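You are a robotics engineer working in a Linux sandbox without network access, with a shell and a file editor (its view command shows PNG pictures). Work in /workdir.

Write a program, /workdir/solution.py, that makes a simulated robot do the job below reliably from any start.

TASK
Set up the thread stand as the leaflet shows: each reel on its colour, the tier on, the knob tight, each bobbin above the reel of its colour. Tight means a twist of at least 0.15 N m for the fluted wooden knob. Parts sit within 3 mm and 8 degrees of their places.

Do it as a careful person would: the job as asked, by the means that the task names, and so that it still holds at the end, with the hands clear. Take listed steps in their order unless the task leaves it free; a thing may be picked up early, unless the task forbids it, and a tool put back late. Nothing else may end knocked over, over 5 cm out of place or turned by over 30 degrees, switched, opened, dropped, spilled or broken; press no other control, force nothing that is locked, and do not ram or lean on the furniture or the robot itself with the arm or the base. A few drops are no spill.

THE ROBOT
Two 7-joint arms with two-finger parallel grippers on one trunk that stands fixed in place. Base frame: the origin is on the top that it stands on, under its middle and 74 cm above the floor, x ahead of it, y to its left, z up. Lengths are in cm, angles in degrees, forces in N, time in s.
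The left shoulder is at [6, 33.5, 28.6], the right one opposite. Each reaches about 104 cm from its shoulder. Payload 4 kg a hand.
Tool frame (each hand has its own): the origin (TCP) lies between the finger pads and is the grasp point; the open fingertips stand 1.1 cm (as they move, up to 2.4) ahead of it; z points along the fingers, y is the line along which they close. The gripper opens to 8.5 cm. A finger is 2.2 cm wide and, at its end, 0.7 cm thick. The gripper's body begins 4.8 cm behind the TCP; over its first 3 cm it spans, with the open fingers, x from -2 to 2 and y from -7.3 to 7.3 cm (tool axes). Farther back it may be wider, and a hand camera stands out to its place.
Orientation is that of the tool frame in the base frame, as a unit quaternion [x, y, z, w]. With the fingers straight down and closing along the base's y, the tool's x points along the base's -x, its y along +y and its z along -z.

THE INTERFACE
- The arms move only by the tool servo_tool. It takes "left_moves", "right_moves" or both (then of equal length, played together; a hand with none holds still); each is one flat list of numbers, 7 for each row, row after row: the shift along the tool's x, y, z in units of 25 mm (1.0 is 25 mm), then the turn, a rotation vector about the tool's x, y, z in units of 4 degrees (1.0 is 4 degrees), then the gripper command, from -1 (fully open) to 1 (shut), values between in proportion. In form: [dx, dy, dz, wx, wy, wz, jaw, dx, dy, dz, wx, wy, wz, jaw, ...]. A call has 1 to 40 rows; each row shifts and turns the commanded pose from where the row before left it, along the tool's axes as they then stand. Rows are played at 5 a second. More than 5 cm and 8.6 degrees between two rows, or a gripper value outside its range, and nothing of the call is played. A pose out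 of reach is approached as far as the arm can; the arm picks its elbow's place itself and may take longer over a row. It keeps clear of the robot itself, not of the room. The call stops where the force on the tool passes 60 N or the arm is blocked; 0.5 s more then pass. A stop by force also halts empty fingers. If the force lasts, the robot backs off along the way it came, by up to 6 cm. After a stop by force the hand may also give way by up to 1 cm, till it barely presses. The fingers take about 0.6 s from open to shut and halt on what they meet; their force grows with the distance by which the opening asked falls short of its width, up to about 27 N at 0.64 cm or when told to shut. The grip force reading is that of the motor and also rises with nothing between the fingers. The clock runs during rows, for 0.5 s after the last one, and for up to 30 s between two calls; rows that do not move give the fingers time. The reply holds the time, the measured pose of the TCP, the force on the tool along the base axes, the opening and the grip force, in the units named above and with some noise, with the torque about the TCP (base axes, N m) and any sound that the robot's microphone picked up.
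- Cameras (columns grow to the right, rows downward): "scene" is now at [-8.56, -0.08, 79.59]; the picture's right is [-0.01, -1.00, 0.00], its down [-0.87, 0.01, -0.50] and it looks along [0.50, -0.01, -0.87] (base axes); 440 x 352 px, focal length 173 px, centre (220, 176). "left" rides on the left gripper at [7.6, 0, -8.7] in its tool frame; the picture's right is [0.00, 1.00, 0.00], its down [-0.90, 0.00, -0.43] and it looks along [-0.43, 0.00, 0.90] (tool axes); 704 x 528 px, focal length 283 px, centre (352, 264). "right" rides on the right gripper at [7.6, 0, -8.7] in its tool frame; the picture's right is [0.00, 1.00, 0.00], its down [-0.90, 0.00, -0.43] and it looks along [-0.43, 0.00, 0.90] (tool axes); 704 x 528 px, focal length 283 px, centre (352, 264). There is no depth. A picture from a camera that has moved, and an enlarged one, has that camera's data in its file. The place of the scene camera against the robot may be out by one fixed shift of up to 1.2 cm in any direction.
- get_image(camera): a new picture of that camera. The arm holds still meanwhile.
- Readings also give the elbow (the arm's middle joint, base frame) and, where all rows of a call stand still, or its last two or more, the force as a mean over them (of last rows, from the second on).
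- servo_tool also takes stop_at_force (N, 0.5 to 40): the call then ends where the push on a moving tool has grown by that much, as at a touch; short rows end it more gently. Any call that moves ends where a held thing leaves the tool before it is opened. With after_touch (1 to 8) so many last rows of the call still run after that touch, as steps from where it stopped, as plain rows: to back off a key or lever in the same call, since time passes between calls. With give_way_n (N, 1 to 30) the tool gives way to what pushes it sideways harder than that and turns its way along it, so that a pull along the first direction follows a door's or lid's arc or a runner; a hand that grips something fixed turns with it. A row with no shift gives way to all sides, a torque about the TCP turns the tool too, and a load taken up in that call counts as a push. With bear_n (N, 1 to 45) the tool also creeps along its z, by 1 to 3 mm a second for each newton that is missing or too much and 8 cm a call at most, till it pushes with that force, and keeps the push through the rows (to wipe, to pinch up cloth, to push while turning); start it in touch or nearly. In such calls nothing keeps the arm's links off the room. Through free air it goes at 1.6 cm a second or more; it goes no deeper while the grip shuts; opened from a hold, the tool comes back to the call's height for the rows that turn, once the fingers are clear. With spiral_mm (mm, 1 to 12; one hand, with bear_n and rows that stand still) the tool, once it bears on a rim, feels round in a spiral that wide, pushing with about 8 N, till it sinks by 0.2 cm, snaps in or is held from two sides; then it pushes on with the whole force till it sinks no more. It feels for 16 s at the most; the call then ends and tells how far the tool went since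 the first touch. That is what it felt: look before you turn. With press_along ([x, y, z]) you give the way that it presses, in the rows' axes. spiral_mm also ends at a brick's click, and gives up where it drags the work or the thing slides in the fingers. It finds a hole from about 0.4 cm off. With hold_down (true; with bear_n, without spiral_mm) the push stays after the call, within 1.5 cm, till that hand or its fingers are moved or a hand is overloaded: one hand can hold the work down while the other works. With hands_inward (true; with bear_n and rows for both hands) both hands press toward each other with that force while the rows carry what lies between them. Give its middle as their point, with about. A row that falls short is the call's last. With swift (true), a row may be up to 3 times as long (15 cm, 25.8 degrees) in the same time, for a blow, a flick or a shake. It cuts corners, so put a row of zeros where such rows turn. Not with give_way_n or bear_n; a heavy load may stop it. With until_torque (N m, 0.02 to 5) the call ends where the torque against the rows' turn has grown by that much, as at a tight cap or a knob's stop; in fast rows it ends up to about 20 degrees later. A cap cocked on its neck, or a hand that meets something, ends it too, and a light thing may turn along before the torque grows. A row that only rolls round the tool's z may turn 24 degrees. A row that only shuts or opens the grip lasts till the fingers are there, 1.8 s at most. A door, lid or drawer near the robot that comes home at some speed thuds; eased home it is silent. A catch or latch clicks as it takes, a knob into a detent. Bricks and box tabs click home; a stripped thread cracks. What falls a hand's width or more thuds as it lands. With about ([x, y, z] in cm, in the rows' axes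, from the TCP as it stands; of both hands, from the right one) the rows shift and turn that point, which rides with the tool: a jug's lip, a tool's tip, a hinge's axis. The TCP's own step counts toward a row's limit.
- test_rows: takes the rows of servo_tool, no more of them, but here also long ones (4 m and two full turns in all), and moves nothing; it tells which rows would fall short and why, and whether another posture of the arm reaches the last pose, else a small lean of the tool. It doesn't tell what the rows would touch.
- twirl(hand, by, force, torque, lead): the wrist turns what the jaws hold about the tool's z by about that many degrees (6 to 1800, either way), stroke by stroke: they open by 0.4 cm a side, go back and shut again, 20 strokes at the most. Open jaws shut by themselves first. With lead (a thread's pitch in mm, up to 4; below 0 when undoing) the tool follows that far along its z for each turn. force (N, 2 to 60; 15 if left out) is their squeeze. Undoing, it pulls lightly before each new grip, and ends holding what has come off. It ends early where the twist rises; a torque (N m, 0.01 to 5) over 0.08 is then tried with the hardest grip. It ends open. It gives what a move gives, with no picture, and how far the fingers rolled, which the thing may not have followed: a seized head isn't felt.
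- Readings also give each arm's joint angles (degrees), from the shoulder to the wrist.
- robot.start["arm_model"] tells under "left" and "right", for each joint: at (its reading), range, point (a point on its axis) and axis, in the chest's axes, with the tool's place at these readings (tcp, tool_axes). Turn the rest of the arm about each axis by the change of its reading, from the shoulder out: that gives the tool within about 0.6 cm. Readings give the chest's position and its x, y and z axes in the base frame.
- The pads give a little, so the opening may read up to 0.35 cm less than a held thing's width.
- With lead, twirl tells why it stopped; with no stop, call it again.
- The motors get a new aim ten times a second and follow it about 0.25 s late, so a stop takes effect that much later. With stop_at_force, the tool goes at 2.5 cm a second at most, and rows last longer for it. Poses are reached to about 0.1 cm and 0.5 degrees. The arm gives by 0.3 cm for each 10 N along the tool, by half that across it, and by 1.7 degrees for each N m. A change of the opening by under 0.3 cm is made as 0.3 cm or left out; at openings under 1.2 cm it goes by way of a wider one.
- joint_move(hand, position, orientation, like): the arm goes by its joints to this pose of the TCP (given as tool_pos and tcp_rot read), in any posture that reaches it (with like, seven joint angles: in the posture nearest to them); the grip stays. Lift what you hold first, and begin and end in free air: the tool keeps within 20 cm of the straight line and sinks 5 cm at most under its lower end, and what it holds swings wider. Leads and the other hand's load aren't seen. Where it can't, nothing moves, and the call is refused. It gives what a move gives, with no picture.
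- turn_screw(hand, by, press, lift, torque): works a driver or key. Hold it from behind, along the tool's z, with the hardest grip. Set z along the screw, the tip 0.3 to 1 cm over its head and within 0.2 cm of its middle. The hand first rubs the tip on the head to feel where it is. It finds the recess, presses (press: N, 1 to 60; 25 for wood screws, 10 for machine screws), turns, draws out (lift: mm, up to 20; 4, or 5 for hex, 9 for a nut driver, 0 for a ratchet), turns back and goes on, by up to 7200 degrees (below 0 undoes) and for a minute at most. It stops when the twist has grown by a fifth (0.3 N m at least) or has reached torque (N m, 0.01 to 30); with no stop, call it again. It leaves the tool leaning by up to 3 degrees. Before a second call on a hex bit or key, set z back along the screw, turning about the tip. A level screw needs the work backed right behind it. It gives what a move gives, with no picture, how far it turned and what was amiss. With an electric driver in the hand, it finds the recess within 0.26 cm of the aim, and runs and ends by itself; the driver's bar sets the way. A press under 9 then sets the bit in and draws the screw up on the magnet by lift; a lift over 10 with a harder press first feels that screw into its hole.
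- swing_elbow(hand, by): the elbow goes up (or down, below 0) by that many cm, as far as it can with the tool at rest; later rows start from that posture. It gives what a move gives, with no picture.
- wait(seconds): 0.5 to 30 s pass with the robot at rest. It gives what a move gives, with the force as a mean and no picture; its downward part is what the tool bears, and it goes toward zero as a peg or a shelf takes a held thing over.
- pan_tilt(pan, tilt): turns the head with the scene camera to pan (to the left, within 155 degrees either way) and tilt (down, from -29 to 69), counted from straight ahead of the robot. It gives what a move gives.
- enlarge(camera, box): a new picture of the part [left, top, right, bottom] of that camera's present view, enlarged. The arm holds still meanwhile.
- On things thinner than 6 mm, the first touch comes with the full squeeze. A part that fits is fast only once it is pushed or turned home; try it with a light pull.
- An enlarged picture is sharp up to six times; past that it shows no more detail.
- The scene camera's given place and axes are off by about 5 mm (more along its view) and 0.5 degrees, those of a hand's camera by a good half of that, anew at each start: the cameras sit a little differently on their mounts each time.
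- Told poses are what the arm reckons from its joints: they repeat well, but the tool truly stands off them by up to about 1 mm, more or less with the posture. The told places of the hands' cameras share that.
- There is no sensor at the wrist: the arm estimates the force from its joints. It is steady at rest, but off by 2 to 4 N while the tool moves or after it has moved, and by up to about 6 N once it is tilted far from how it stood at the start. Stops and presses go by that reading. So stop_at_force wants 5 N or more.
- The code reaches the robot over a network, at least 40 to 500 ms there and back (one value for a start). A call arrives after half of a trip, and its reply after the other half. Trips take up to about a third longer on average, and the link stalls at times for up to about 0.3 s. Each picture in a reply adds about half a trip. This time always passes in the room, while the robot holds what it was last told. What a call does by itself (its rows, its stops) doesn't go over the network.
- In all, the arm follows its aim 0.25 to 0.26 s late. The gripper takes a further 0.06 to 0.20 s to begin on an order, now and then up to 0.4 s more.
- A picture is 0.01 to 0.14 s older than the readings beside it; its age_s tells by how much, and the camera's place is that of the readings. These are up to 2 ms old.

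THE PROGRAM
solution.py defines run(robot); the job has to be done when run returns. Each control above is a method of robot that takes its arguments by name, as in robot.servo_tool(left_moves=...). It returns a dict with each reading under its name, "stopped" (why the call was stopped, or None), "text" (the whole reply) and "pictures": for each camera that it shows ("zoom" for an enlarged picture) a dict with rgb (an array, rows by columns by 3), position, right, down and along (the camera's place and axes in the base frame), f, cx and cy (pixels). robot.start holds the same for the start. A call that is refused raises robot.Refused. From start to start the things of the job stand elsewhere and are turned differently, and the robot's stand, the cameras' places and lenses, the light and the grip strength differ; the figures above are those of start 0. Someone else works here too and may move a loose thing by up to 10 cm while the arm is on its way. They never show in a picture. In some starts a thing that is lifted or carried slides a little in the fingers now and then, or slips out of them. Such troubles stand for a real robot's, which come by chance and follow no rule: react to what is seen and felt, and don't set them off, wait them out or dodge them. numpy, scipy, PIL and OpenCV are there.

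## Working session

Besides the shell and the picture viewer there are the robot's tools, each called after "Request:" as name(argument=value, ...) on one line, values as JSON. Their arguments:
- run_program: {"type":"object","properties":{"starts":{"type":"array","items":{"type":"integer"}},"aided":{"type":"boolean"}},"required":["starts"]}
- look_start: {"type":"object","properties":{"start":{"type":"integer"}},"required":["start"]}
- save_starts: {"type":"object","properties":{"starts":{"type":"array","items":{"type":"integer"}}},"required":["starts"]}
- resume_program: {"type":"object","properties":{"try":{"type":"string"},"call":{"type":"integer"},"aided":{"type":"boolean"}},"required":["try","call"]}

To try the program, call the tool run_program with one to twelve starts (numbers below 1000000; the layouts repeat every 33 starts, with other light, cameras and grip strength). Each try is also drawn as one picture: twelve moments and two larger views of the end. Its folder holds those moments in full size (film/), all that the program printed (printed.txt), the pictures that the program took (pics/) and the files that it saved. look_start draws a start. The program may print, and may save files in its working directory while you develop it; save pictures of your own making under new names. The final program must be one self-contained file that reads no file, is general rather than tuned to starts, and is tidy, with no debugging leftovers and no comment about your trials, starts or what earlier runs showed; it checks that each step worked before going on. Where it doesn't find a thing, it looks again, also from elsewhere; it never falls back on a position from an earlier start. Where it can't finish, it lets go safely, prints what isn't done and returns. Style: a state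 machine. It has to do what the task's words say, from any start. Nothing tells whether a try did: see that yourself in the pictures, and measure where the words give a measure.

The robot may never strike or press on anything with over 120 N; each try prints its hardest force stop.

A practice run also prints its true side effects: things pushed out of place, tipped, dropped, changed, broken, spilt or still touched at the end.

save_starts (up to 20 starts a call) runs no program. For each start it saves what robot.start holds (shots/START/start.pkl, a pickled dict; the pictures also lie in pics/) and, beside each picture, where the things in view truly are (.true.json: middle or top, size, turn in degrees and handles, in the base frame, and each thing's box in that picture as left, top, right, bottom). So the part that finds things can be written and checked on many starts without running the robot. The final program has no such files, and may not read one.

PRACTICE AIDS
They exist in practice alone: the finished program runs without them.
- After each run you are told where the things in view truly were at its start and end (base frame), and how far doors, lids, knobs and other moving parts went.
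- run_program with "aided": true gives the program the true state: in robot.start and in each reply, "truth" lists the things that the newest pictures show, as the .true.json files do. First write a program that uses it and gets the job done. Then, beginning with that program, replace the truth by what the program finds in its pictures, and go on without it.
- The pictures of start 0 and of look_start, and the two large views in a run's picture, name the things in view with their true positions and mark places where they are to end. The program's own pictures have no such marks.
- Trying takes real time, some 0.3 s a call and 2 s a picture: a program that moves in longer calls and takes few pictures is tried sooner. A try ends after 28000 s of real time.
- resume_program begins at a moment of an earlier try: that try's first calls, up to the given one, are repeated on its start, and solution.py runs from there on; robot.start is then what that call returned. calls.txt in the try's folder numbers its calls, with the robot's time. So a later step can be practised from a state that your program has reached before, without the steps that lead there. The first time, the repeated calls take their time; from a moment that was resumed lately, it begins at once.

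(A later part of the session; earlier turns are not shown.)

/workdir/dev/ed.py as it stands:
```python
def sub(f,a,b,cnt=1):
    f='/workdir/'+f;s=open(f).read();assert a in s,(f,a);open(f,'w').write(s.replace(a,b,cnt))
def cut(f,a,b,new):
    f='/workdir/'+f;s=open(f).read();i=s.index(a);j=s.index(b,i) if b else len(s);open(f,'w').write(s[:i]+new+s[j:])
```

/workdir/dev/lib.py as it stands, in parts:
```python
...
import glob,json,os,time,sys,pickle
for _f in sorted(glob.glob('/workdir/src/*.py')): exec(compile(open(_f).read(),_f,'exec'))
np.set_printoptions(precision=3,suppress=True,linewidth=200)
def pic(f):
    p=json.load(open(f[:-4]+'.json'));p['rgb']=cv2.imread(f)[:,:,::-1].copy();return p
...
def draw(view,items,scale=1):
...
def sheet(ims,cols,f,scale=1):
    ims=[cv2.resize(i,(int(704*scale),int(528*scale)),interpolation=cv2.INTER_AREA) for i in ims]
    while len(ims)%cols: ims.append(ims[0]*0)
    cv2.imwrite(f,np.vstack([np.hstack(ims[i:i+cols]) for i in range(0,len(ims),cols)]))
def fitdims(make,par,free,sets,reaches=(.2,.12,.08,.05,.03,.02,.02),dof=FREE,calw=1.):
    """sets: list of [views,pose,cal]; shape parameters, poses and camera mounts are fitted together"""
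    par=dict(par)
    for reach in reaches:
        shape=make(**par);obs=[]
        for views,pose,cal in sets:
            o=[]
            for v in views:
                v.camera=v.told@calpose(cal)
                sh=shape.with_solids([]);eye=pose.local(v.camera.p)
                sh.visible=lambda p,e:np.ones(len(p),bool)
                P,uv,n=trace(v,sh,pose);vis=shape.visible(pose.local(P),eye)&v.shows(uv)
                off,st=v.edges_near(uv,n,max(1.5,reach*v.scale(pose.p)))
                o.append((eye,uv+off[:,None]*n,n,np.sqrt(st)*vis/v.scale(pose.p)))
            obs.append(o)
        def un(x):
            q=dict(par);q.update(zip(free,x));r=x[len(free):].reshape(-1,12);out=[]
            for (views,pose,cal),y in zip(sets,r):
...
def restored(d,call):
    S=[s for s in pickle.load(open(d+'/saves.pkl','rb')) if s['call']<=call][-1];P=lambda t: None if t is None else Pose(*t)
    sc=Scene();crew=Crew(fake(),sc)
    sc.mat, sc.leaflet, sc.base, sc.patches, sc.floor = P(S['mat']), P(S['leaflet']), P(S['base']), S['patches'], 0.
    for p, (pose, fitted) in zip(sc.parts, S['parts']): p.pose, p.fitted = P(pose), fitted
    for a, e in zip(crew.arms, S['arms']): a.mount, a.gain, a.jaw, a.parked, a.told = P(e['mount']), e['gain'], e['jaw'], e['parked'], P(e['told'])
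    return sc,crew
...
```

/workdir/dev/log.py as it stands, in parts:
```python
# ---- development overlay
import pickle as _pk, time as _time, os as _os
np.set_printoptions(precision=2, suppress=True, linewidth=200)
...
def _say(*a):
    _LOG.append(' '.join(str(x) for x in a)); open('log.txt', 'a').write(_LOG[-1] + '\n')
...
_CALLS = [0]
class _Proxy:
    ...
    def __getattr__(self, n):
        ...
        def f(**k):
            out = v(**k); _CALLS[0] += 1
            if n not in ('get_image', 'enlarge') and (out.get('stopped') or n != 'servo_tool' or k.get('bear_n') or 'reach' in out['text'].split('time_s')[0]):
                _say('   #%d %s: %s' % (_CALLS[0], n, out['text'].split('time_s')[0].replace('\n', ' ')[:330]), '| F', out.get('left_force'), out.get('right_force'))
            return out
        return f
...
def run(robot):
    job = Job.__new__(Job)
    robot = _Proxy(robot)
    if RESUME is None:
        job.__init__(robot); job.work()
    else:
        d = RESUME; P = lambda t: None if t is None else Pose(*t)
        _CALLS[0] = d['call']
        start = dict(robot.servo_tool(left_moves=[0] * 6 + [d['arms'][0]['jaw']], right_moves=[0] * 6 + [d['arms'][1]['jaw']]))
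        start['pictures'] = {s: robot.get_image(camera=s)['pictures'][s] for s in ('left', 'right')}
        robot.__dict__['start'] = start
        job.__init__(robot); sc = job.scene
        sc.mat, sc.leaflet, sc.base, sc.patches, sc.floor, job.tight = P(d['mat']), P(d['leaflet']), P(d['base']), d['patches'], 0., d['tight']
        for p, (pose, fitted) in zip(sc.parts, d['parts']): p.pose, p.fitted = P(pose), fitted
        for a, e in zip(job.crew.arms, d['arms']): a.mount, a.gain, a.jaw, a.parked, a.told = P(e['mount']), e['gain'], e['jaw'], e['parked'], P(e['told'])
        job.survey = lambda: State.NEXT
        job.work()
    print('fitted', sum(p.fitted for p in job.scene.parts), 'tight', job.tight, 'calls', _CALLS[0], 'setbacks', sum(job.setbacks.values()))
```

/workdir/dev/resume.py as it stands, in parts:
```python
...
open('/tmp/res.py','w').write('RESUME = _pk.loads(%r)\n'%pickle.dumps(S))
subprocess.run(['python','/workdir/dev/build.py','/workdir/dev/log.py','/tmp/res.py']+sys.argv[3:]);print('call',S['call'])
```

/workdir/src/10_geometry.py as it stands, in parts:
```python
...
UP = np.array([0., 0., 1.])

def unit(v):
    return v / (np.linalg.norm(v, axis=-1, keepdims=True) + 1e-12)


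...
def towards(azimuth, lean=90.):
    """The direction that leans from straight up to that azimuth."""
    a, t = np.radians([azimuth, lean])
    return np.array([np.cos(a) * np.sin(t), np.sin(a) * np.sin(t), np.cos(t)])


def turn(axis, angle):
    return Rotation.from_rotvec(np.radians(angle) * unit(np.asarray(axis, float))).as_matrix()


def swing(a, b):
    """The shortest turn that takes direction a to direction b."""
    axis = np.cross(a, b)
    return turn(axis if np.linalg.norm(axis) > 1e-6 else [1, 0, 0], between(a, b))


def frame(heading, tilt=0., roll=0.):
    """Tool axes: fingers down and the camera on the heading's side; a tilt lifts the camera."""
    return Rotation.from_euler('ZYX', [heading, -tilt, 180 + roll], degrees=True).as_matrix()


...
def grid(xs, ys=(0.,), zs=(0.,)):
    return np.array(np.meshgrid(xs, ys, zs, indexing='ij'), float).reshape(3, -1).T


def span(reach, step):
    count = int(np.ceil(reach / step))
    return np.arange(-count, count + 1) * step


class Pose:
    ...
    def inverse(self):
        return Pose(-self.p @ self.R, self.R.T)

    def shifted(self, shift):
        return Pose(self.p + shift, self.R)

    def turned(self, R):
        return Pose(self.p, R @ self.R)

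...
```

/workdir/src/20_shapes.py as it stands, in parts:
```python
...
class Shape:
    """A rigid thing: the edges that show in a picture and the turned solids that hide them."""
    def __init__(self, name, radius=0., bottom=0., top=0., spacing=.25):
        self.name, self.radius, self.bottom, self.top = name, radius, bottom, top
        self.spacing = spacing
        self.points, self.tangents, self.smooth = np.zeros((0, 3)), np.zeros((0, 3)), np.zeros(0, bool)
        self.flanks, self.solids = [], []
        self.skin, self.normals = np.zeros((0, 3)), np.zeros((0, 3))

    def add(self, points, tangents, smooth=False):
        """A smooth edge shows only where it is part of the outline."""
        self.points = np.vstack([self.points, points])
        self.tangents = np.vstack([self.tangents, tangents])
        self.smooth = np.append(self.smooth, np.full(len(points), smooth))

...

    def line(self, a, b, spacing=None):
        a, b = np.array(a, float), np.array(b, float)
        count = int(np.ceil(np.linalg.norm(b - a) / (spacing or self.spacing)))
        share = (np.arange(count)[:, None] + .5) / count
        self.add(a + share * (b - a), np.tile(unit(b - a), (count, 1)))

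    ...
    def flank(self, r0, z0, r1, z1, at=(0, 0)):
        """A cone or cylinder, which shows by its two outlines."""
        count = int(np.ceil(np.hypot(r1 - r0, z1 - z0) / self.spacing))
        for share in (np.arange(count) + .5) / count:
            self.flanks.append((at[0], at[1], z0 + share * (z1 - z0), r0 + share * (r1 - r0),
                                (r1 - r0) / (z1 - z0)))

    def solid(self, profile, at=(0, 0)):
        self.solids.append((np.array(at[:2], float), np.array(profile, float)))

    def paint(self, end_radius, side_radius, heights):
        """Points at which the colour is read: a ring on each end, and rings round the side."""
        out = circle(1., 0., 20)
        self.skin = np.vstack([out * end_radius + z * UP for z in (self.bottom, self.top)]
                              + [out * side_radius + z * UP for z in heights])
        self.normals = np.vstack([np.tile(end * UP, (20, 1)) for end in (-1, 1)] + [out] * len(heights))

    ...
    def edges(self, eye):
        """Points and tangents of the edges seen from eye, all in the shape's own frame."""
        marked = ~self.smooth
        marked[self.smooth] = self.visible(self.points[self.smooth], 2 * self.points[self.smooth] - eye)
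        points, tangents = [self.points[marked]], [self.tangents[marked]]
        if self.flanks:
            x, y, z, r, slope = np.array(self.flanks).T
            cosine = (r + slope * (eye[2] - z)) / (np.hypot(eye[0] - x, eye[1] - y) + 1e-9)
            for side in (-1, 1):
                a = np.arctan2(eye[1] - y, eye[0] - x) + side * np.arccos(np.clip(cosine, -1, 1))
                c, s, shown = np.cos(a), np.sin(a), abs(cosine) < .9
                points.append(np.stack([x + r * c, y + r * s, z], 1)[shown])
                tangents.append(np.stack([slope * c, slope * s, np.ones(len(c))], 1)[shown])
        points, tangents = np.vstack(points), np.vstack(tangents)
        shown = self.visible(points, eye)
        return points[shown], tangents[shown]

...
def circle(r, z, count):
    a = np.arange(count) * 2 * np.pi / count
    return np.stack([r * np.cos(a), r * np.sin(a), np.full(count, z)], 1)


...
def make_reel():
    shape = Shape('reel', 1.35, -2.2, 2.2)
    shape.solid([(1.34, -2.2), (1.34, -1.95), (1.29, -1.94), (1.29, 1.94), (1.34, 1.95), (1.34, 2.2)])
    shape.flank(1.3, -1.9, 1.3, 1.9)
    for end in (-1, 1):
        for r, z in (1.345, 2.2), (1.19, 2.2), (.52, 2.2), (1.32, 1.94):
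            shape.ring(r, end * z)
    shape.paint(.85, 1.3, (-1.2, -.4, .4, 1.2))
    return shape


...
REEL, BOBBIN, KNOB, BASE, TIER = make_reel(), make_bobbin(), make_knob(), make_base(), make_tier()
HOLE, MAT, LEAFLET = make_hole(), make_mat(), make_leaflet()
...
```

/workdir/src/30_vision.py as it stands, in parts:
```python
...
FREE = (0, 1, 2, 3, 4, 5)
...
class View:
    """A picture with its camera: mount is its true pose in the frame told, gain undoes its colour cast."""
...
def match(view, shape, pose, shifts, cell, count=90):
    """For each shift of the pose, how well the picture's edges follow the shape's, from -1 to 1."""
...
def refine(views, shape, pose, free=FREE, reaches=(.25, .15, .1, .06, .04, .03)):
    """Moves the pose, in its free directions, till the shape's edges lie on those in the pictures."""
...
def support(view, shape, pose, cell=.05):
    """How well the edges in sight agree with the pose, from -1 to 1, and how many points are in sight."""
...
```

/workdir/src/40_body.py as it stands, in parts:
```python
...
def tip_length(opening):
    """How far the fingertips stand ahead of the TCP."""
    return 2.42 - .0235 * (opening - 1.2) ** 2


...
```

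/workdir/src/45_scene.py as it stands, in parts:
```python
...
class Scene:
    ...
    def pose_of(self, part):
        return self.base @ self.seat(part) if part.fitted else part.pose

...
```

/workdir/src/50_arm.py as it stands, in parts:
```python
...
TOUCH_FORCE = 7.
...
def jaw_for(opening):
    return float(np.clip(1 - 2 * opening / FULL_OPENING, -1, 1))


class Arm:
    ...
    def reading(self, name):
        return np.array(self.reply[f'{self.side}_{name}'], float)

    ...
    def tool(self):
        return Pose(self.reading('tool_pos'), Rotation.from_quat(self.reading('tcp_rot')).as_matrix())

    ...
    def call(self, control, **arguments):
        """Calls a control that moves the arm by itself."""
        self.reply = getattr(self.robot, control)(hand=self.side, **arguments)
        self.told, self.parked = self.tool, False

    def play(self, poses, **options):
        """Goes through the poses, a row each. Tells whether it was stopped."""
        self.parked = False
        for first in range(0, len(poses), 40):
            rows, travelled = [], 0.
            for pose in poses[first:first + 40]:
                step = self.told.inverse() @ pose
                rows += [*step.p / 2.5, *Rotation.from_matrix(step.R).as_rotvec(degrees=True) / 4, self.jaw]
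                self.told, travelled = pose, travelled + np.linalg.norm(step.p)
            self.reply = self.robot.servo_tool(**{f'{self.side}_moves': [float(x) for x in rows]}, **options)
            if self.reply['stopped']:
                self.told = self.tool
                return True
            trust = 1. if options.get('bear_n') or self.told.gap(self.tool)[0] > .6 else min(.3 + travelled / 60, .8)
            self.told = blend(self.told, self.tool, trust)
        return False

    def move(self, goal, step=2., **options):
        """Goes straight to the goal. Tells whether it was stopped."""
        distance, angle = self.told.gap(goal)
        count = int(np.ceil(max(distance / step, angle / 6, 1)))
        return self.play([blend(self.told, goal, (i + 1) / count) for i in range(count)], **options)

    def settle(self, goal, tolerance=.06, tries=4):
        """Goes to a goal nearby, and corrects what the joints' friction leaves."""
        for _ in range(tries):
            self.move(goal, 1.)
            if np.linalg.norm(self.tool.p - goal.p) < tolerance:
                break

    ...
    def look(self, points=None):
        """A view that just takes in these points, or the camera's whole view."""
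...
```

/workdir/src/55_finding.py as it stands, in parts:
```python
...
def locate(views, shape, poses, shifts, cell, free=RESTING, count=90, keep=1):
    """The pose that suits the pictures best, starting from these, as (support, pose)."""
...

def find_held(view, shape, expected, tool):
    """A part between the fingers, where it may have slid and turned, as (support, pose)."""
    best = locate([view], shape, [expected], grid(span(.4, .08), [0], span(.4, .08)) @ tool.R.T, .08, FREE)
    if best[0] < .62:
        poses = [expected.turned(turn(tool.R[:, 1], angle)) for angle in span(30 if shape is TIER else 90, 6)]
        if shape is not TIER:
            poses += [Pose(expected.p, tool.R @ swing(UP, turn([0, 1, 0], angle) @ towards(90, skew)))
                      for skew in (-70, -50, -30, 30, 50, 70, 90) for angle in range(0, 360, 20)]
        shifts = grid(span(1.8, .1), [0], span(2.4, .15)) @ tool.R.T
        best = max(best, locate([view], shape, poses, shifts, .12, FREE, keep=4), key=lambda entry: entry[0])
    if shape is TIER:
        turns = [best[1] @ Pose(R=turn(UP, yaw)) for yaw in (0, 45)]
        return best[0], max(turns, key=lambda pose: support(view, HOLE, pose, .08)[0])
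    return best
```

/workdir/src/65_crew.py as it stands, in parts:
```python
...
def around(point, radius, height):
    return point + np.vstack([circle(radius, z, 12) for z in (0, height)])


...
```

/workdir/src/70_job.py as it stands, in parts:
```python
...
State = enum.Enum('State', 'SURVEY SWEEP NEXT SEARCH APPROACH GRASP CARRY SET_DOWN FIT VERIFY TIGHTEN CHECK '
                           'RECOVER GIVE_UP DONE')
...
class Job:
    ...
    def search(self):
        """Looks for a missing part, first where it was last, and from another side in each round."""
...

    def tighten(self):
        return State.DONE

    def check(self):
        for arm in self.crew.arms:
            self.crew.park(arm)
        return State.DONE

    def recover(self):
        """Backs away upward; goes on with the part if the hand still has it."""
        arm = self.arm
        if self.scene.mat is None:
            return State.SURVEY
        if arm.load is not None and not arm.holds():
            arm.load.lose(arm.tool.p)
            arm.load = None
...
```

View /workdir/runs/014_start16/film.png

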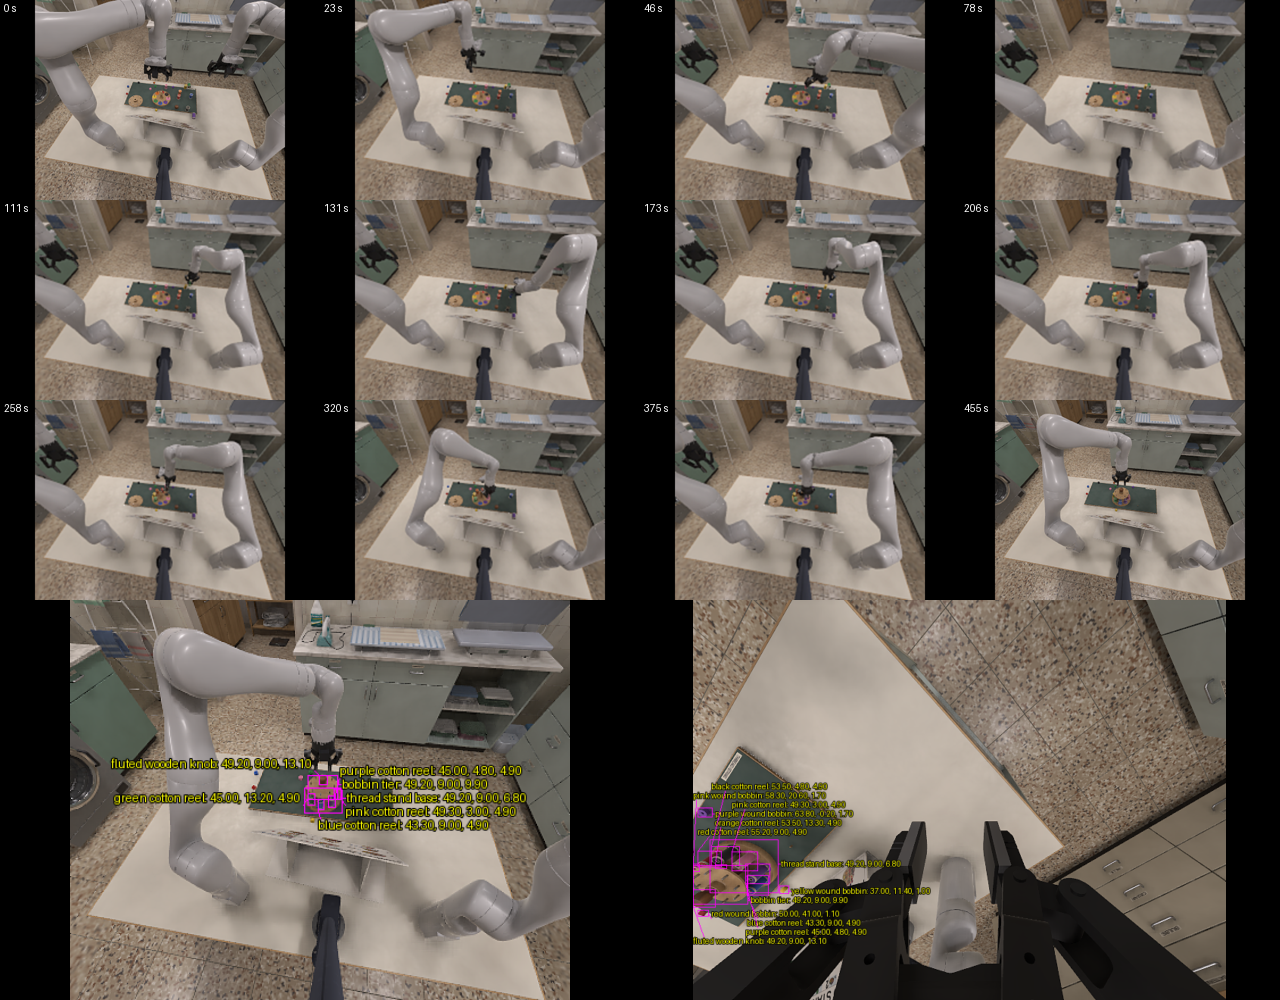

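```bash
cd /workdir && grep -n -B6 -A3 '!!' runs/014_start16/log.txt | cut -c1-200; grep -E 'held|insert' runs/014_start16/log.txt | sed -n '13,40p' | cut -c1-90; ls runs/014_start16/pics/*.png | sed -n '22,60p' | xargs -n1 basename | tr '\n' ' '
python - <<'E'
exec(open('/workdir/dev/ed.py').read())
cut('dev/log.py',"            if n not in ('get_image', 'enlarge') and","            return out","""            if n not in ('get_image', 'enlarge'):
                t = ' / '.join(l for l in out['text'].split('\\n') if l and not re.match(r'(time_s|left_|right_|chest|head pan)', l))
                if t: _say('   #%d %s: %s' % (_CALLS[0], n, t[:420]), '| F', max((out['left_force'], out['right_force']), key=np.linalg.norm))
""")
sub('dev/log.py',"import pickle as _pk,","import re, pickle as _pk,")
E
```

```text
110-   grip 0.32 right [80. 12.  0.] [-0.21 -0.    2.65] open 3.88 part [62.2   6.26  3.3 ] lean 0 az -90
111-#168 GRASP pink reel
112-   width 2.6
113-#172 CARRY pink reel
114-   held 0.73 [0.01 0.08 2.39] [ 0.21 -0.   -0.98] w 2.6
115-   #174 servo_tool:  | F [-0.9, -0.1, 0.7] [2.0, -0.4, -0.5]
116:   !! Trouble: the right arm did not arrive
117-#174 RECOVER pink reel
118-#175 SEARCH pink reel
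119-#177 APPROACH pink reel
   insert True off [ 0.05 -0.01  0.03] [22.5 -0.1 -0. ]
   held 0.80 [0.14 0.06 2.46] [-0.    0.01 -1.  ] w 2.6
   held 0.74 [0.14 0.04 2.46] [-0.    0.01 -1.  ] w 2.6
   insert True off [-0.03 -0.01  0.05] [-22.5  -0.1  -0.8]
   held 0.80 [-0.16  0.02  2.75] [ 0.05 -0.   -1.  ] w 2.72
   held 0.79 [-0.15  0.06  2.67] [ 0.02  0.   -1.  ] w 2.72
   insert False off [ 0.01 -0.01  3.1 ] [89.7  1.3 -0.2]
   held 0.80 [-0.23  0.06  2.73] [ 0.05  0.01 -1.  ] w 2.72
   insert True off [-0.   -0.15 -0.14] [89.7  3.  -0.5]
   held 0.73 [0.01 0.08 2.39] [ 0.21 -0.   -0.98] w 2.6
   held 0.83 [-0.01  0.03  2.75] [-0.01 -0.   -1.  ] w 2.64
   held 0.77 [0.04 0.03 2.72] [-0. -0. -1.] w 2.64
   insert True off [0.01 0.   0.01] [44.7 -0.3  0.1]
   held 0.94 [-0.33  0.05  2.26] [-0.79 -0.    0.61] w 2.72
   held 0.89 [-0.28  0.05  2.22] [-0.79 -0.    0.61] w 2.72
   held 0.74 [-0.03  0.06  2.58] [ 0.   -0.01 -1.  ] w 2.64
   held 0.73 [-0.05  0.08  2.61] [ 0.02 -0.   -1.  ] w 2.64
   insert True off [-0.02  0.02 -0.06] [22.8  1.1  0.2]
   held 0.82 [0.11 0.05 2.58] [-0.    0.01 -1.  ] w 2.72
   held 0.80 [0.08 0.06 2.65] [ 0.    0.01 -1.  ] w 2.72
   insert True off [-0.    0.01 -0.02] [22.3  0.3 -0.8]
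   held 0.81 [0.09 0.02 3.31] [-0. -0. -1.] w 3.16
   held 0.77 [0.06 0.06 3.29] [ 0. -0. -1.] w 3.16
   insert True off [ 0.   -0.04 -0.03] [49.8  0.1  0.1]
   held 0.76 [0.06 0.02 1.83] [-0.01 -0.   -1.  ] w 3.24
   held 0.73 [-0.04  0.01  1.89] [ 0.01  0.   -1.  ] w 3.24
   insert True off [-0.    0.04  1.11] [11.3  0.8 -0.1]
049_zoom.png 052_zoom.png 054_zoom.png 058_zoom.png 066_zoom.png 068_zoom.png 069_zoom.png 076_zoom.png 082_zoom.png 085_zoom.png 086_zoom.png 092_zoom.png 097_zoom.png 100_zoom.png 101_right.png 102_zoom.png 107_zoom.png 110_zoom.png 115_zoom.png 118_zoom.png 119_right.png 120_zoom.png 127_zoom.png 129_zoom.png 136_zoom.png 138_zoom.png 139_right.png 140_zoom.png 147_zoom.png 149_zoom.png 154_zoom.png 157_zoom.png 158_right.png 159_zoom.png 167_zoom.png 170_zoom.png 175_zoom.png 178_zoom.png 179_right.png 
```

```bash
cd /workdir && cat > /tmp/h.py <<'E'
exec(open('/workdir/dev/lib.py').read())
d='runs/014_start16';sc,crew=restored(d,100);arm=crew.arms[1];ims=[]
for n in (100,115,118,138,178,68):
    v=View(pic(f'{d}/pics/{n:03d}_zoom.png'),arm.mount,arm.gain);tool=v.told@arm.camera.inverse()
    exp=tool@Pose((0,0,2.6),frame(0)) if n!=68 else tool@Pose((0,0,1.67),swing(UP,[1,0,0]))
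    s,p=find_held(v,REEL,exp,tool);h=tool.inverse()@p;print(n,round(s,2),h.p,h.axis,v.f)
    ims.append(draw(v,[(REEL,p)]))
sheet(ims,3,'v/a.png',.9)
E
python /tmp/h.py
```

```text
100 0.71 [-0.288  0.01   2.919] [-0.029 -0.001 -1.   ] 862.8
115 0.78 [-0.06   0.048  2.857] [-0.015  0.003 -1.   ] 874.2
118 0.66 [-0.197  0.037  2.878] [-0.027  0.019 -0.999] 862.8
138 0.69 [-0.081  0.061  2.612] [ 0.017  0.008 -1.   ] 859.1
178 0.78 [-0.125  0.071  2.671] [ 0.022  0.002 -1.   ] 895.1
68 0.84 [-0.062  0.079  1.676] [ 1.    -0.005  0.006] 769.6
```

View /workdir/v/a.png

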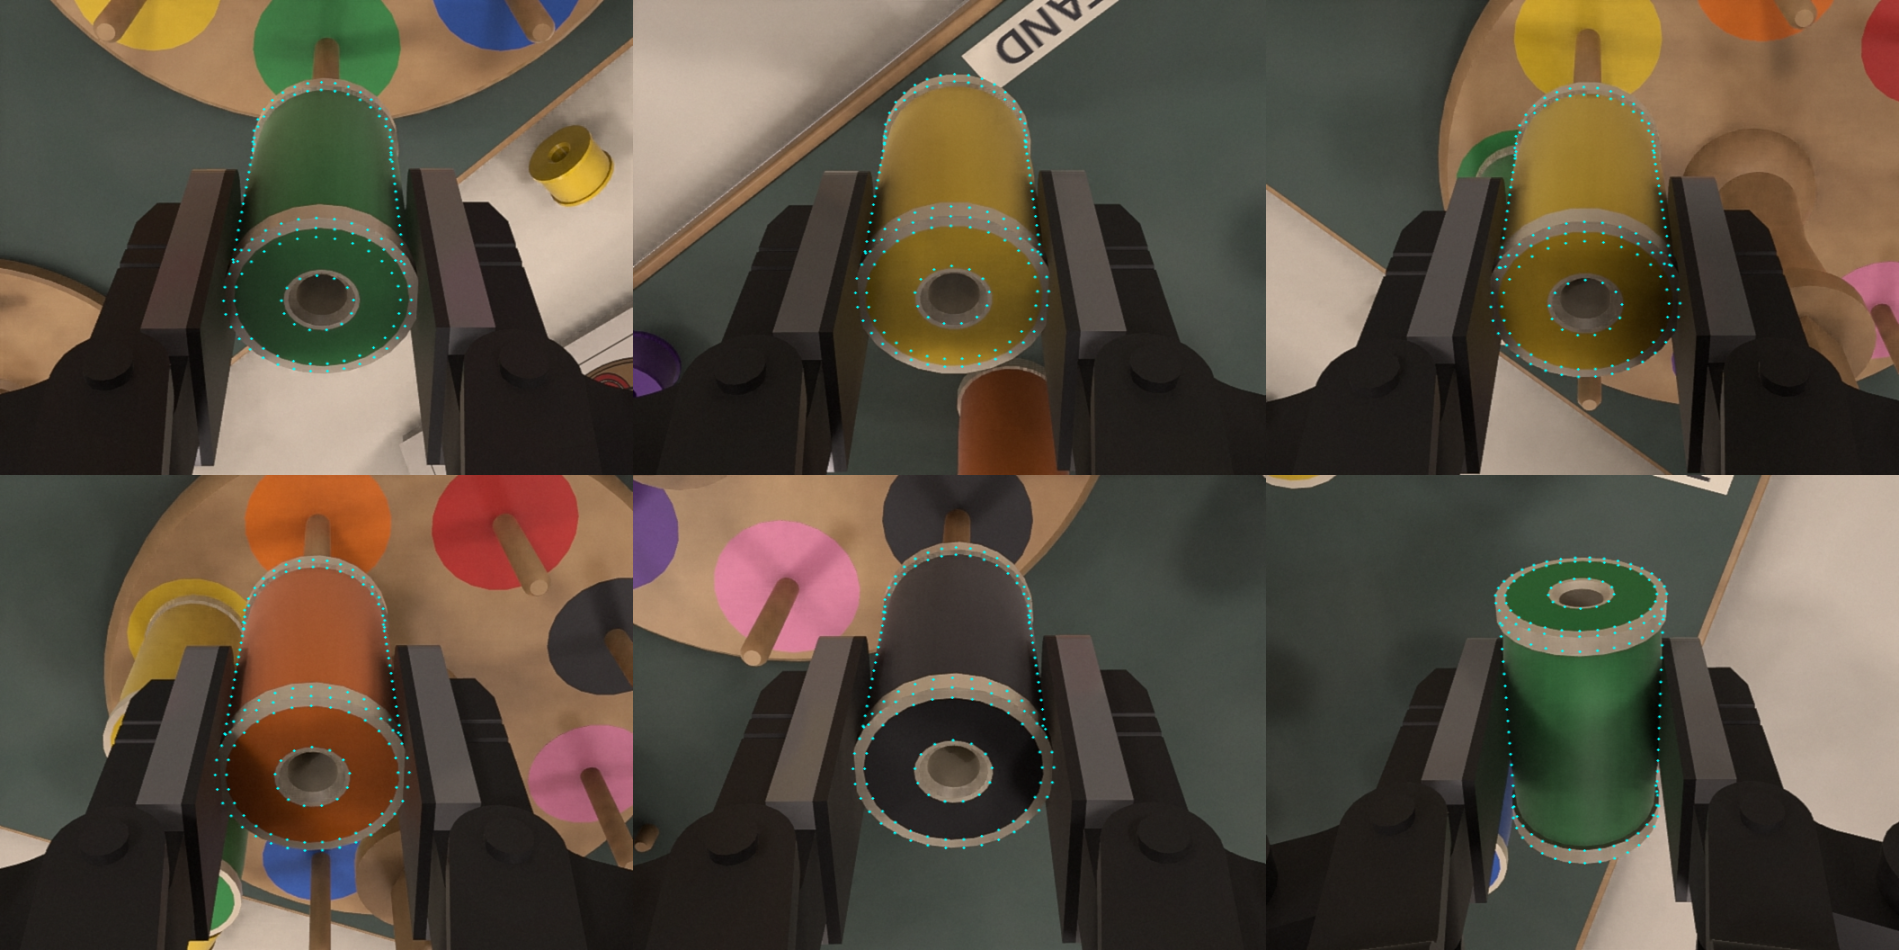

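```bash
cd /workdir && cat > /tmp/h2.py <<'E'
exec(open('/workdir/dev/lib.py').read())
from scipy.optimize import least_squares
def mk(R=1.35,H=2.2,rs=1.19,ri=.52,F=1.85,rt=1.3):
    s=Shape('reel',1.35,-2.2,2.2,.12)
    s.solid([(1.34,-2.2),(1.34,-1.86),(1.29,-1.85),(1.29,1.85),(1.34,1.86),(1.34,2.2)])
    for share in np.linspace(-1.7,1.7,24): s.flanks.append((0,0,share,rt,0))
    for e in(-1,1):
        for r,z,n in (R,H,64),(rs,H,64),(ri,H,32),(R,F,64):
            o=circle(1.,0,n);s.add(o*r+[0,0,e*z],np.cross(UP,o))
    return s
d='runs/014_start16';sc,crew=restored(d,100);arm=crew.arms[1];sets=[];tools=[]
def fine(v,shape,exp,tool):
    ray=unit(exp.p-v.camera.p);side=unit(np.cross(ray,tool.R[:,1]))
    poses=[exp.turned(turn(tool.R[:,1],a)).shifted(dd*ray) for a in span(4,2) for dd in span(.6,.15)]
    shifts=grid(span(.45,.035),span(.14,.035))@np.array([side,tool.R[:,1],ray])
    out=[]
    for s,p in search([v],shape,poses,shifts,.04,200)[:5]:
        p=refine([v],shape,p,FREE,(.06,.04,.03,.02,.02));out.append((support(v,shape,p,.025)[0],p))
    return max(out,key=lambda o:o[0]),[round(o[0],2) for o in out]
for n in (97,100,115,118,136,138,154,157,175,178,68,66):
    v=View(pic(f'{d}/pics/{n:03d}_zoom.png'),arm.mount,arm.gain);tool=v.told@arm.camera.inverse()
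    exp=tool@Pose((0,0,2.6),frame(0)) if n>70 else tool@Pose((0,0,1.67),swing(UP,[1,0,0]))
    t=time.time();(s,p),al=fine(v,mk(),exp,tool);h=tool.inverse()@p;print(n,al,h.p,h.axis,round(time.time()-t,1))
    v.told=v.camera;sets.append([[v],p,np.zeros(6)]);tools.append(tool)
import io,contextlib
with contextlib.redirect_stdout(io.StringIO()): par=fitdims(mk,dict(R=1.35,H=2.2,rs=1.19,ri=.52,F=1.85,rt=1.3),['R','rs','ri','F','rt'],sets,(.04,.03,.02),calw=100)
print(par)
for (v,p,c),t in zip(sets,tools): h=t.inverse()@p;print(h.p,h.axis)
sheet([draw(sets[i][0][0],[(mk(**par),sets[i][1])],2)[150:900,200:1200] for i in (1,3,9,10)],2,'v/a.png',1)
E
python /tmp/h2.py
```

```text
97 [0.83, 0.83, 0.83, 0.81, 0.8] [0.015 0.08  2.554] [ 0.004 -0.001 -1.   ] 0.1
100 [0.82, 0.81, 0.82, 0.81, 0.82] [-0.071  0.059  2.616] [ 0.019  0.007 -1.   ] 0.1
115 [0.82, 0.82, 0.82, 0.8, 0.79] [0.083 0.078 2.579] [-0.001  0.003 -1.   ] 0.1
118 [0.75, 0.77, 0.69, 0.74, 0.74] [0.083 0.076 2.578] [-0.001  0.004 -1.   ] 0.1
136 [0.82, 0.82, 0.82, 0.82, 0.82] [-0.01  0.08  2.57] [-0.001 -0.001 -1.   ] 0.1
138 [0.75, 0.75, 0.75, 0.75, 0.75] [-0.009  0.08   2.571] [-0.002 -0.001 -1.   ] 0.1
154 [0.81, 0.8, 0.8, 0.81, 0.81] [0.016 0.072 2.483] [-0.     0.012 -1.   ] 0.1
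157 [0.81, 0.81, 0.76, 0.75, 0.77] [0.017 0.072 2.48 ] [ 0.     0.012 -1.   ] 0.1
175 [0.8, 0.8, 0.8, 0.81, 0.81] [-0.124  0.06   2.682] [ 0.015  0.007 -1.   ] 0.1
178 [0.87, 0.87, 0.82, 0.85, 0.82] [-0.031  0.082  2.614] [-0.001 -0.003 -1.   ] 0.1
68 [0.88, 0.88, 0.88, 0.88, 0.88] [-0.066  0.078  1.678] [ 1.    -0.005  0.01 ] 0.1
66 [0.85, 0.84, 0.84, 0.84, 0.84] [-0.066  0.079  1.676] [ 1.    -0.006  0.01 ] 0.1Traceback (most recent call last):
  File "/tmp/h2.py", line 26, in <module>
    with contextlib.redirect_stdout(io.StringIO()): par=fitdims(mk,dict(R=1.35,H=2.2,rs=1.19,ri=.52,F=1.85,rt=1.3),['R','rs','ri','F','rt'],sets,(.04,.03,.02),calw=100)
                                                        ~~~~~~~^^^^^^^^^^^^^^^^^^^^^^^^^^^^^^^^^^^^^^^^^^^^^^^^^^^^^^^^^^^^^^^^^^^^^^^^^^^^^^^^^^^^^^^^^^^^^^^^^^^^^^^^^
  File "<string>", line 34, in fitdims
AttributeError: 'Shape' object has no attribute 'with_solids'
```

View /workdir/v/a.png

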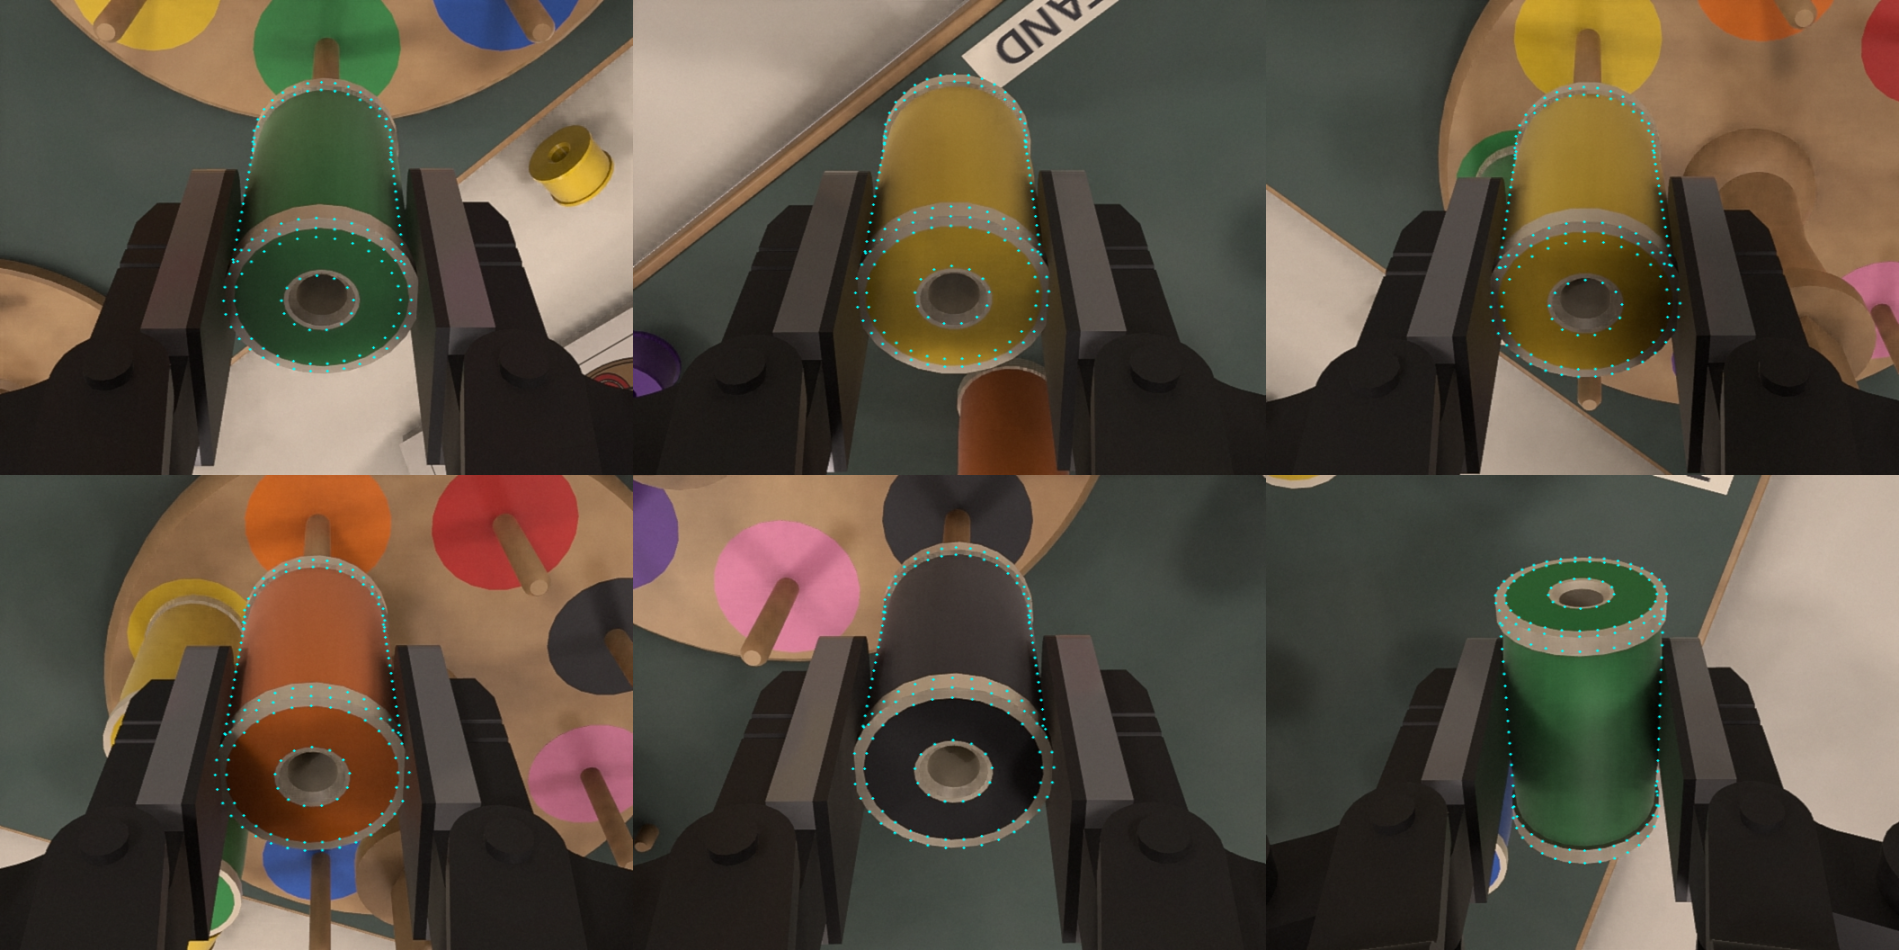

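```bash
cd /workdir && sed -i 's/shape.with_solids(\[\])/copy.copy(shape)/' dev/lib.py && sed -i 's/^sheet(.*//' /tmp/h2.py && python /tmp/h2.py | tail -13
```

```text
{'R': np.float64(1.3445098774771778), 'H': 2.2, 'rs': np.float64(1.1870130617637875), 'ri': np.float64(0.5217184920806032), 'F': np.float64(1.8805366007079556), 'rt': np.float64(1.3016760664194178)}
[0.033 0.081 2.53 ] [ 0.005 -0.001 -1.   ]
[-0.055  0.06   2.59 ] [ 0.022  0.008 -1.   ]
[0.099 0.079 2.557] [ 0.001  0.003 -1.   ]
[0.097 0.077 2.558] [ 0.002  0.003 -1.   ]
[0.01  0.081 2.544] [ 0.002 -0.001 -1.   ]
[0.009 0.081 2.546] [ 0.001 -0.001 -1.   ]
[0.035 0.073 2.457] [ 0.002  0.012 -1.   ]
[0.034 0.072 2.457] [ 0.002  0.012 -1.   ]
[-0.107  0.063  2.653] [ 0.02   0.006 -1.   ]
[-0.016  0.083  2.592] [ 0.002 -0.003 -1.   ]
[-0.057  0.078  1.664] [ 1.    -0.005  0.006]
[-0.059  0.08   1.666] [ 1.    -0.006  0.007]
```

```bash
cd /workdir && python - <<'E'
exec(open('/workdir/dev/ed.py').read())
f='src/20_shapes.py'
sub(f,"        self.points, self.tangents, self.smooth = np.zeros((0, 3)), np.zeros((0, 3)), np.zeros(0, bool)\n","        self.points, self.tangents = np.zeros((0, 3)), np.zeros((0, 3))\n        self.smooth, self.side = np.zeros(0, bool), np.zeros(0)\n")
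cut(f,"    def add(self","    def line(",'''    def add(self, points, tangents, smooth=False, side=0):
        """A smooth edge shows only as part of the outline; one with a side only from above (1) or below (-1)."""
        self.points = np.vstack([self.points, points])
        self.tangents = np.vstack([self.tangents, tangents])
        self.smooth = np.append(self.smooth, np.full(len(points), smooth))
        self.side = np.append(self.side, np.full(len(points), side))

    def ring(self, r, z, at=(0, 0), **kind):
        out = circle(1., 0., int(np.clip(2 * np.pi * r / self.spacing, 6, 96)))
        self.add(out * r + [at[0], at[1], z], np.cross(UP, out), **kind)

''')
sub(f,"        marked = ~self.smooth\n","        marked = self.side * (eye[2] - self.points[:, 2]) >= 0\n")
cut(f,"    shape = Shape('reel'","    shape.paint(.85",'''    shape = Shape('reel', 1.35, -2.2, 2.2, .2)
    shape.solid([(1.34, -2.2), (1.34, -1.88), (1.295, -1.87), (1.295, 1.87), (1.34, 1.88), (1.34, 2.2)])
    shape.flank(1.3, -1.8, 1.3, 1.8)
    for end in (-1, 1):
        for r in 1.345, 1.187, .522:
            shape.ring(r, end * 2.2)
        shape.ring(1.345, end * 1.88, side=end)
        shape.ring(1.3, end * 1.87, side=-end)
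''')
cut('src/55_finding.py',"def find_held",None,'''def polish(view, shape, pose, tool):
    """The pose of a held part, from one that may be off by a few mm, as (support, pose)."""
    ray = unit(pose.p - view.camera.p)
    poses = [pose.turned(turn(tool.R[:, 1], angle)).shifted(depth * ray)
             for angle in span(4, 2) for depth in span(.6, .15)]
    shifts = grid(span(.45, .035), span(.14, .035)) @ [unit(np.cross(ray, tool.R[:, 1])), tool.R[:, 1], ray]
    poses = [refine([view], shape, pose, FREE, (.06, .04, .03, .02, .02))
             for _, pose in search([view], shape, poses, shifts, .04, 200)[:6]]
    return max(((support(view, shape, pose, .03)[0], pose) for pose in poses), key=first)


def find_held(view, shape, expected, tool):
    """A part between the fingers, where it may have slid and turned, as (support, pose)."""
    best = polish(view, shape, expected, tool)
    if best[0] < .7:
        poses = [expected.turned(turn(tool.R[:, 1], angle)) for angle in span(30 if shape is TIER else 90, 6)]
        if shape is not TIER:
            poses += [Pose(expected.p, tool.R @ swing(UP, turn([0, 1, 0], angle) @ towards(90, skew)))
                      for skew in (-70, -50, -30, 30, 50, 70, 90) for angle in range(0, 360, 20)]
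        shifts = grid(span(1.8, .1), [0], span(2.4, .15)) @ tool.R.T
        _, pose = locate([view], shape, poses, shifts, .12, FREE, keep=4)
        best = max(best, polish(view, shape, pose, tool), key=first)
    if shape is TIER:
        turns = [best[1] @ Pose(R=turn(UP, yaw)) for yaw in (0, 45)]
        return best[0], max(turns, key=lambda pose: support(view, HOLE, pose, .08)[0])
    return best
''')
sub('src/10_geometry.py',"def unit(v):","def first(entry):\n    return entry[0]\n\n\ndef unit(v):")
import glob
for g in glob.glob('/workdir/src/*.py'):
    s=open(g).read()
    for w in ('entry','option','stance'): s=s.replace('key=lambda %s: %s[0])'%(w,w),'key=first)')
    s=s.replace('for first in range(0, len(poses), 40)','for begin in range(0, len(poses), 40)').replace('poses[first:first + 40]','poses[begin:begin + 40]')
    open(g,'w').write(s)
cut('src/70_job.py',"    def tighten(self):","    def check(self)",'''    def tighten(self):
        arm, scene = self.arm, self.scene
        seat = scene.pose_of(scene.knob)
        tool = Pose(seat.p + (.6 + .2 - .7 + tip_length(3.3)) * UP, frame(arm.tool.yaw))
        arm.jaw = jaw_for(4.5)
        arm.settle(tool.shifted(3 * UP))
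        arm.move(tool, .8, stop_at_force=TOUCH_FORCE)
        for _ in range(3):
            arm.call('twirl', by=1800, lead=1., torque=.25)
            _say(arm.tool.p - tool.p, arm.reading('torque'), arm.opening, arm.tool.yaw, arm.reply['time_s'])
            arm.look(around(seat.p - 2 * UP, 7, 2))
            if 'twist' in arm.reply['text']: break
        return State.DONE

''')
sub('dev/log.py',"        job.survey = lambda","        job.arm = min(job.crew.arms, key=lambda a: a.parked)\n        job.survey = lambda")
E
cat > /tmp/h3.py <<'E'
exec(open('/workdir/dev/lib.py').read())
d='runs/014_start16';sc,crew=restored(d,100);arm=crew.arms[1]
for n in (97,100,115,118,175,178):
    v=View(pic(f'{d}/pics/{n:03d}_zoom.png'),arm.mount,arm.gain);tool=v.told@arm.camera.inverse()
    s,p=find_held(v,REEL,tool@Pose((0,0,2.6),frame(0)),tool);h=tool.inverse()@p;print(n,round(s,2),h.p,h.axis)
E
python /tmp/h3.py; python dev/resume.py runs/014_start16 277
```

```text
97 0.83 [0.027 0.077 2.534] [ 0.007  0.    -1.   ]
100 0.83 [-0.003  0.069  2.558] [ 0.012  0.004 -1.   ]
115 0.83 [0.074 0.071 2.575] [ 0.006  0.007 -1.   ]
118 0.75 [0.097 0.076 2.559] [ 0.001  0.004 -1.   ]
175 0.84 [-0.022  0.08   2.598] [ 0.002 -0.002 -1.   ]
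178 0.88 [-0.036  0.08   2.607] [ 0.006 -0.002 -1.   ]
1973 lines
call 277
```

Request:
resume_program(try="014_start16", call=277)

```text
start 16: the program ran to its end; ended at 639 s after 11 calls; force stops 0; side effects: none; picture: runs/015_start16/film.png
truly, at the start (base frame, cm): thread stand base middle [49.2, 9.0, 6.8], turned 90.0 degrees; bobbin tier middle [43.2, 30.7, 2.4], turned -99.0 degrees; red cotton reel middle [51.7, -6.0, 3.3], turned 90.0 degrees; red wound bobbin middle [50.0, 41.0, 1.1], turned 33.0 degrees; orange cotton reel middle [56.8, -6.7, 3.3], turned 10.0 degrees; orange wound bobbin middle [67.4, 18.8, 1.0], turned -97.0 degrees; yellow cotton reel middle [64.5, -11.6, 3.3], turned -153.0 degrees; yellow wound bobbin middle [37.0, 11.4, 1.0], turned 88.0 degrees; green cotton reel middle [68.7, -15.3, 1.3], turned -87.0 degrees; green wound bobbin middle [62.3, 16.6, 1.7], turned -7.0 degrees; blue cotton reel middle [54.3, -16.5, 3.3], turned -67.0 degrees; blue wound bobbin middle [59.1, 43.1, 0.6], turned 82.0 degrees; purple cotton reel middle [36.1, -19.1, 1.3], turned -91.0 degrees; purple wound bobbin middle [63.8, -0.2, 1.7], turned -99.0 degrees; pink cotton reel middle [62.1, 6.3, 3.3], turned 116.0 degrees; pink wound bobbin middle [58.3, 20.6, 1.7], turned 60.0 degrees
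truly, at the end (base frame, cm): thread stand base middle [49.2, 9.0, 6.8], turned 90.0 degrees; bobbin tier middle [49.3, 9.0, 9.8], turned -90.0 degrees; red cotton reel middle [55.2, 9.0, 4.9], turned 51.0 degrees; red wound bobbin middle [50.0, 41.0, 1.1], turned 32.0 degrees; orange cotton reel middle [53.5, 13.3, 4.9], turned -11.0 degrees; yellow cotton reel middle [49.2, 15.0, 4.9], turned -65.0 degrees; yellow wound bobbin middle [37.0, 11.4, 1.0], turned 88.0 degrees; green cotton reel middle [45.0, 13.3, 4.9], turned -134.0 degrees; green wound bobbin middle [62.3, 16.6, 1.7], turned -7.0 degrees; blue cotton reel middle [43.3, 9.0, 4.9], turned -64.0 degrees; purple cotton reel middle [45.0, 4.8, 4.9], turned -87.0 degrees; purple wound bobbin middle [63.8, -0.2, 1.7], turned -99.0 degrees; pink cotton reel middle [49.3, 3.0, 4.9], turned 112.0 degrees; pink wound bobbin middle [58.3, 20.6, 1.7], turned 60.0 degrees; black cotton reel middle [53.5, 4.8, 4.9], turned 177.0 degrees; fluted wooden knob middle [49.2, 9.0, 12.5], turned -55.0 degrees
fitted 10 tight False calls 288 setbacks 0
```

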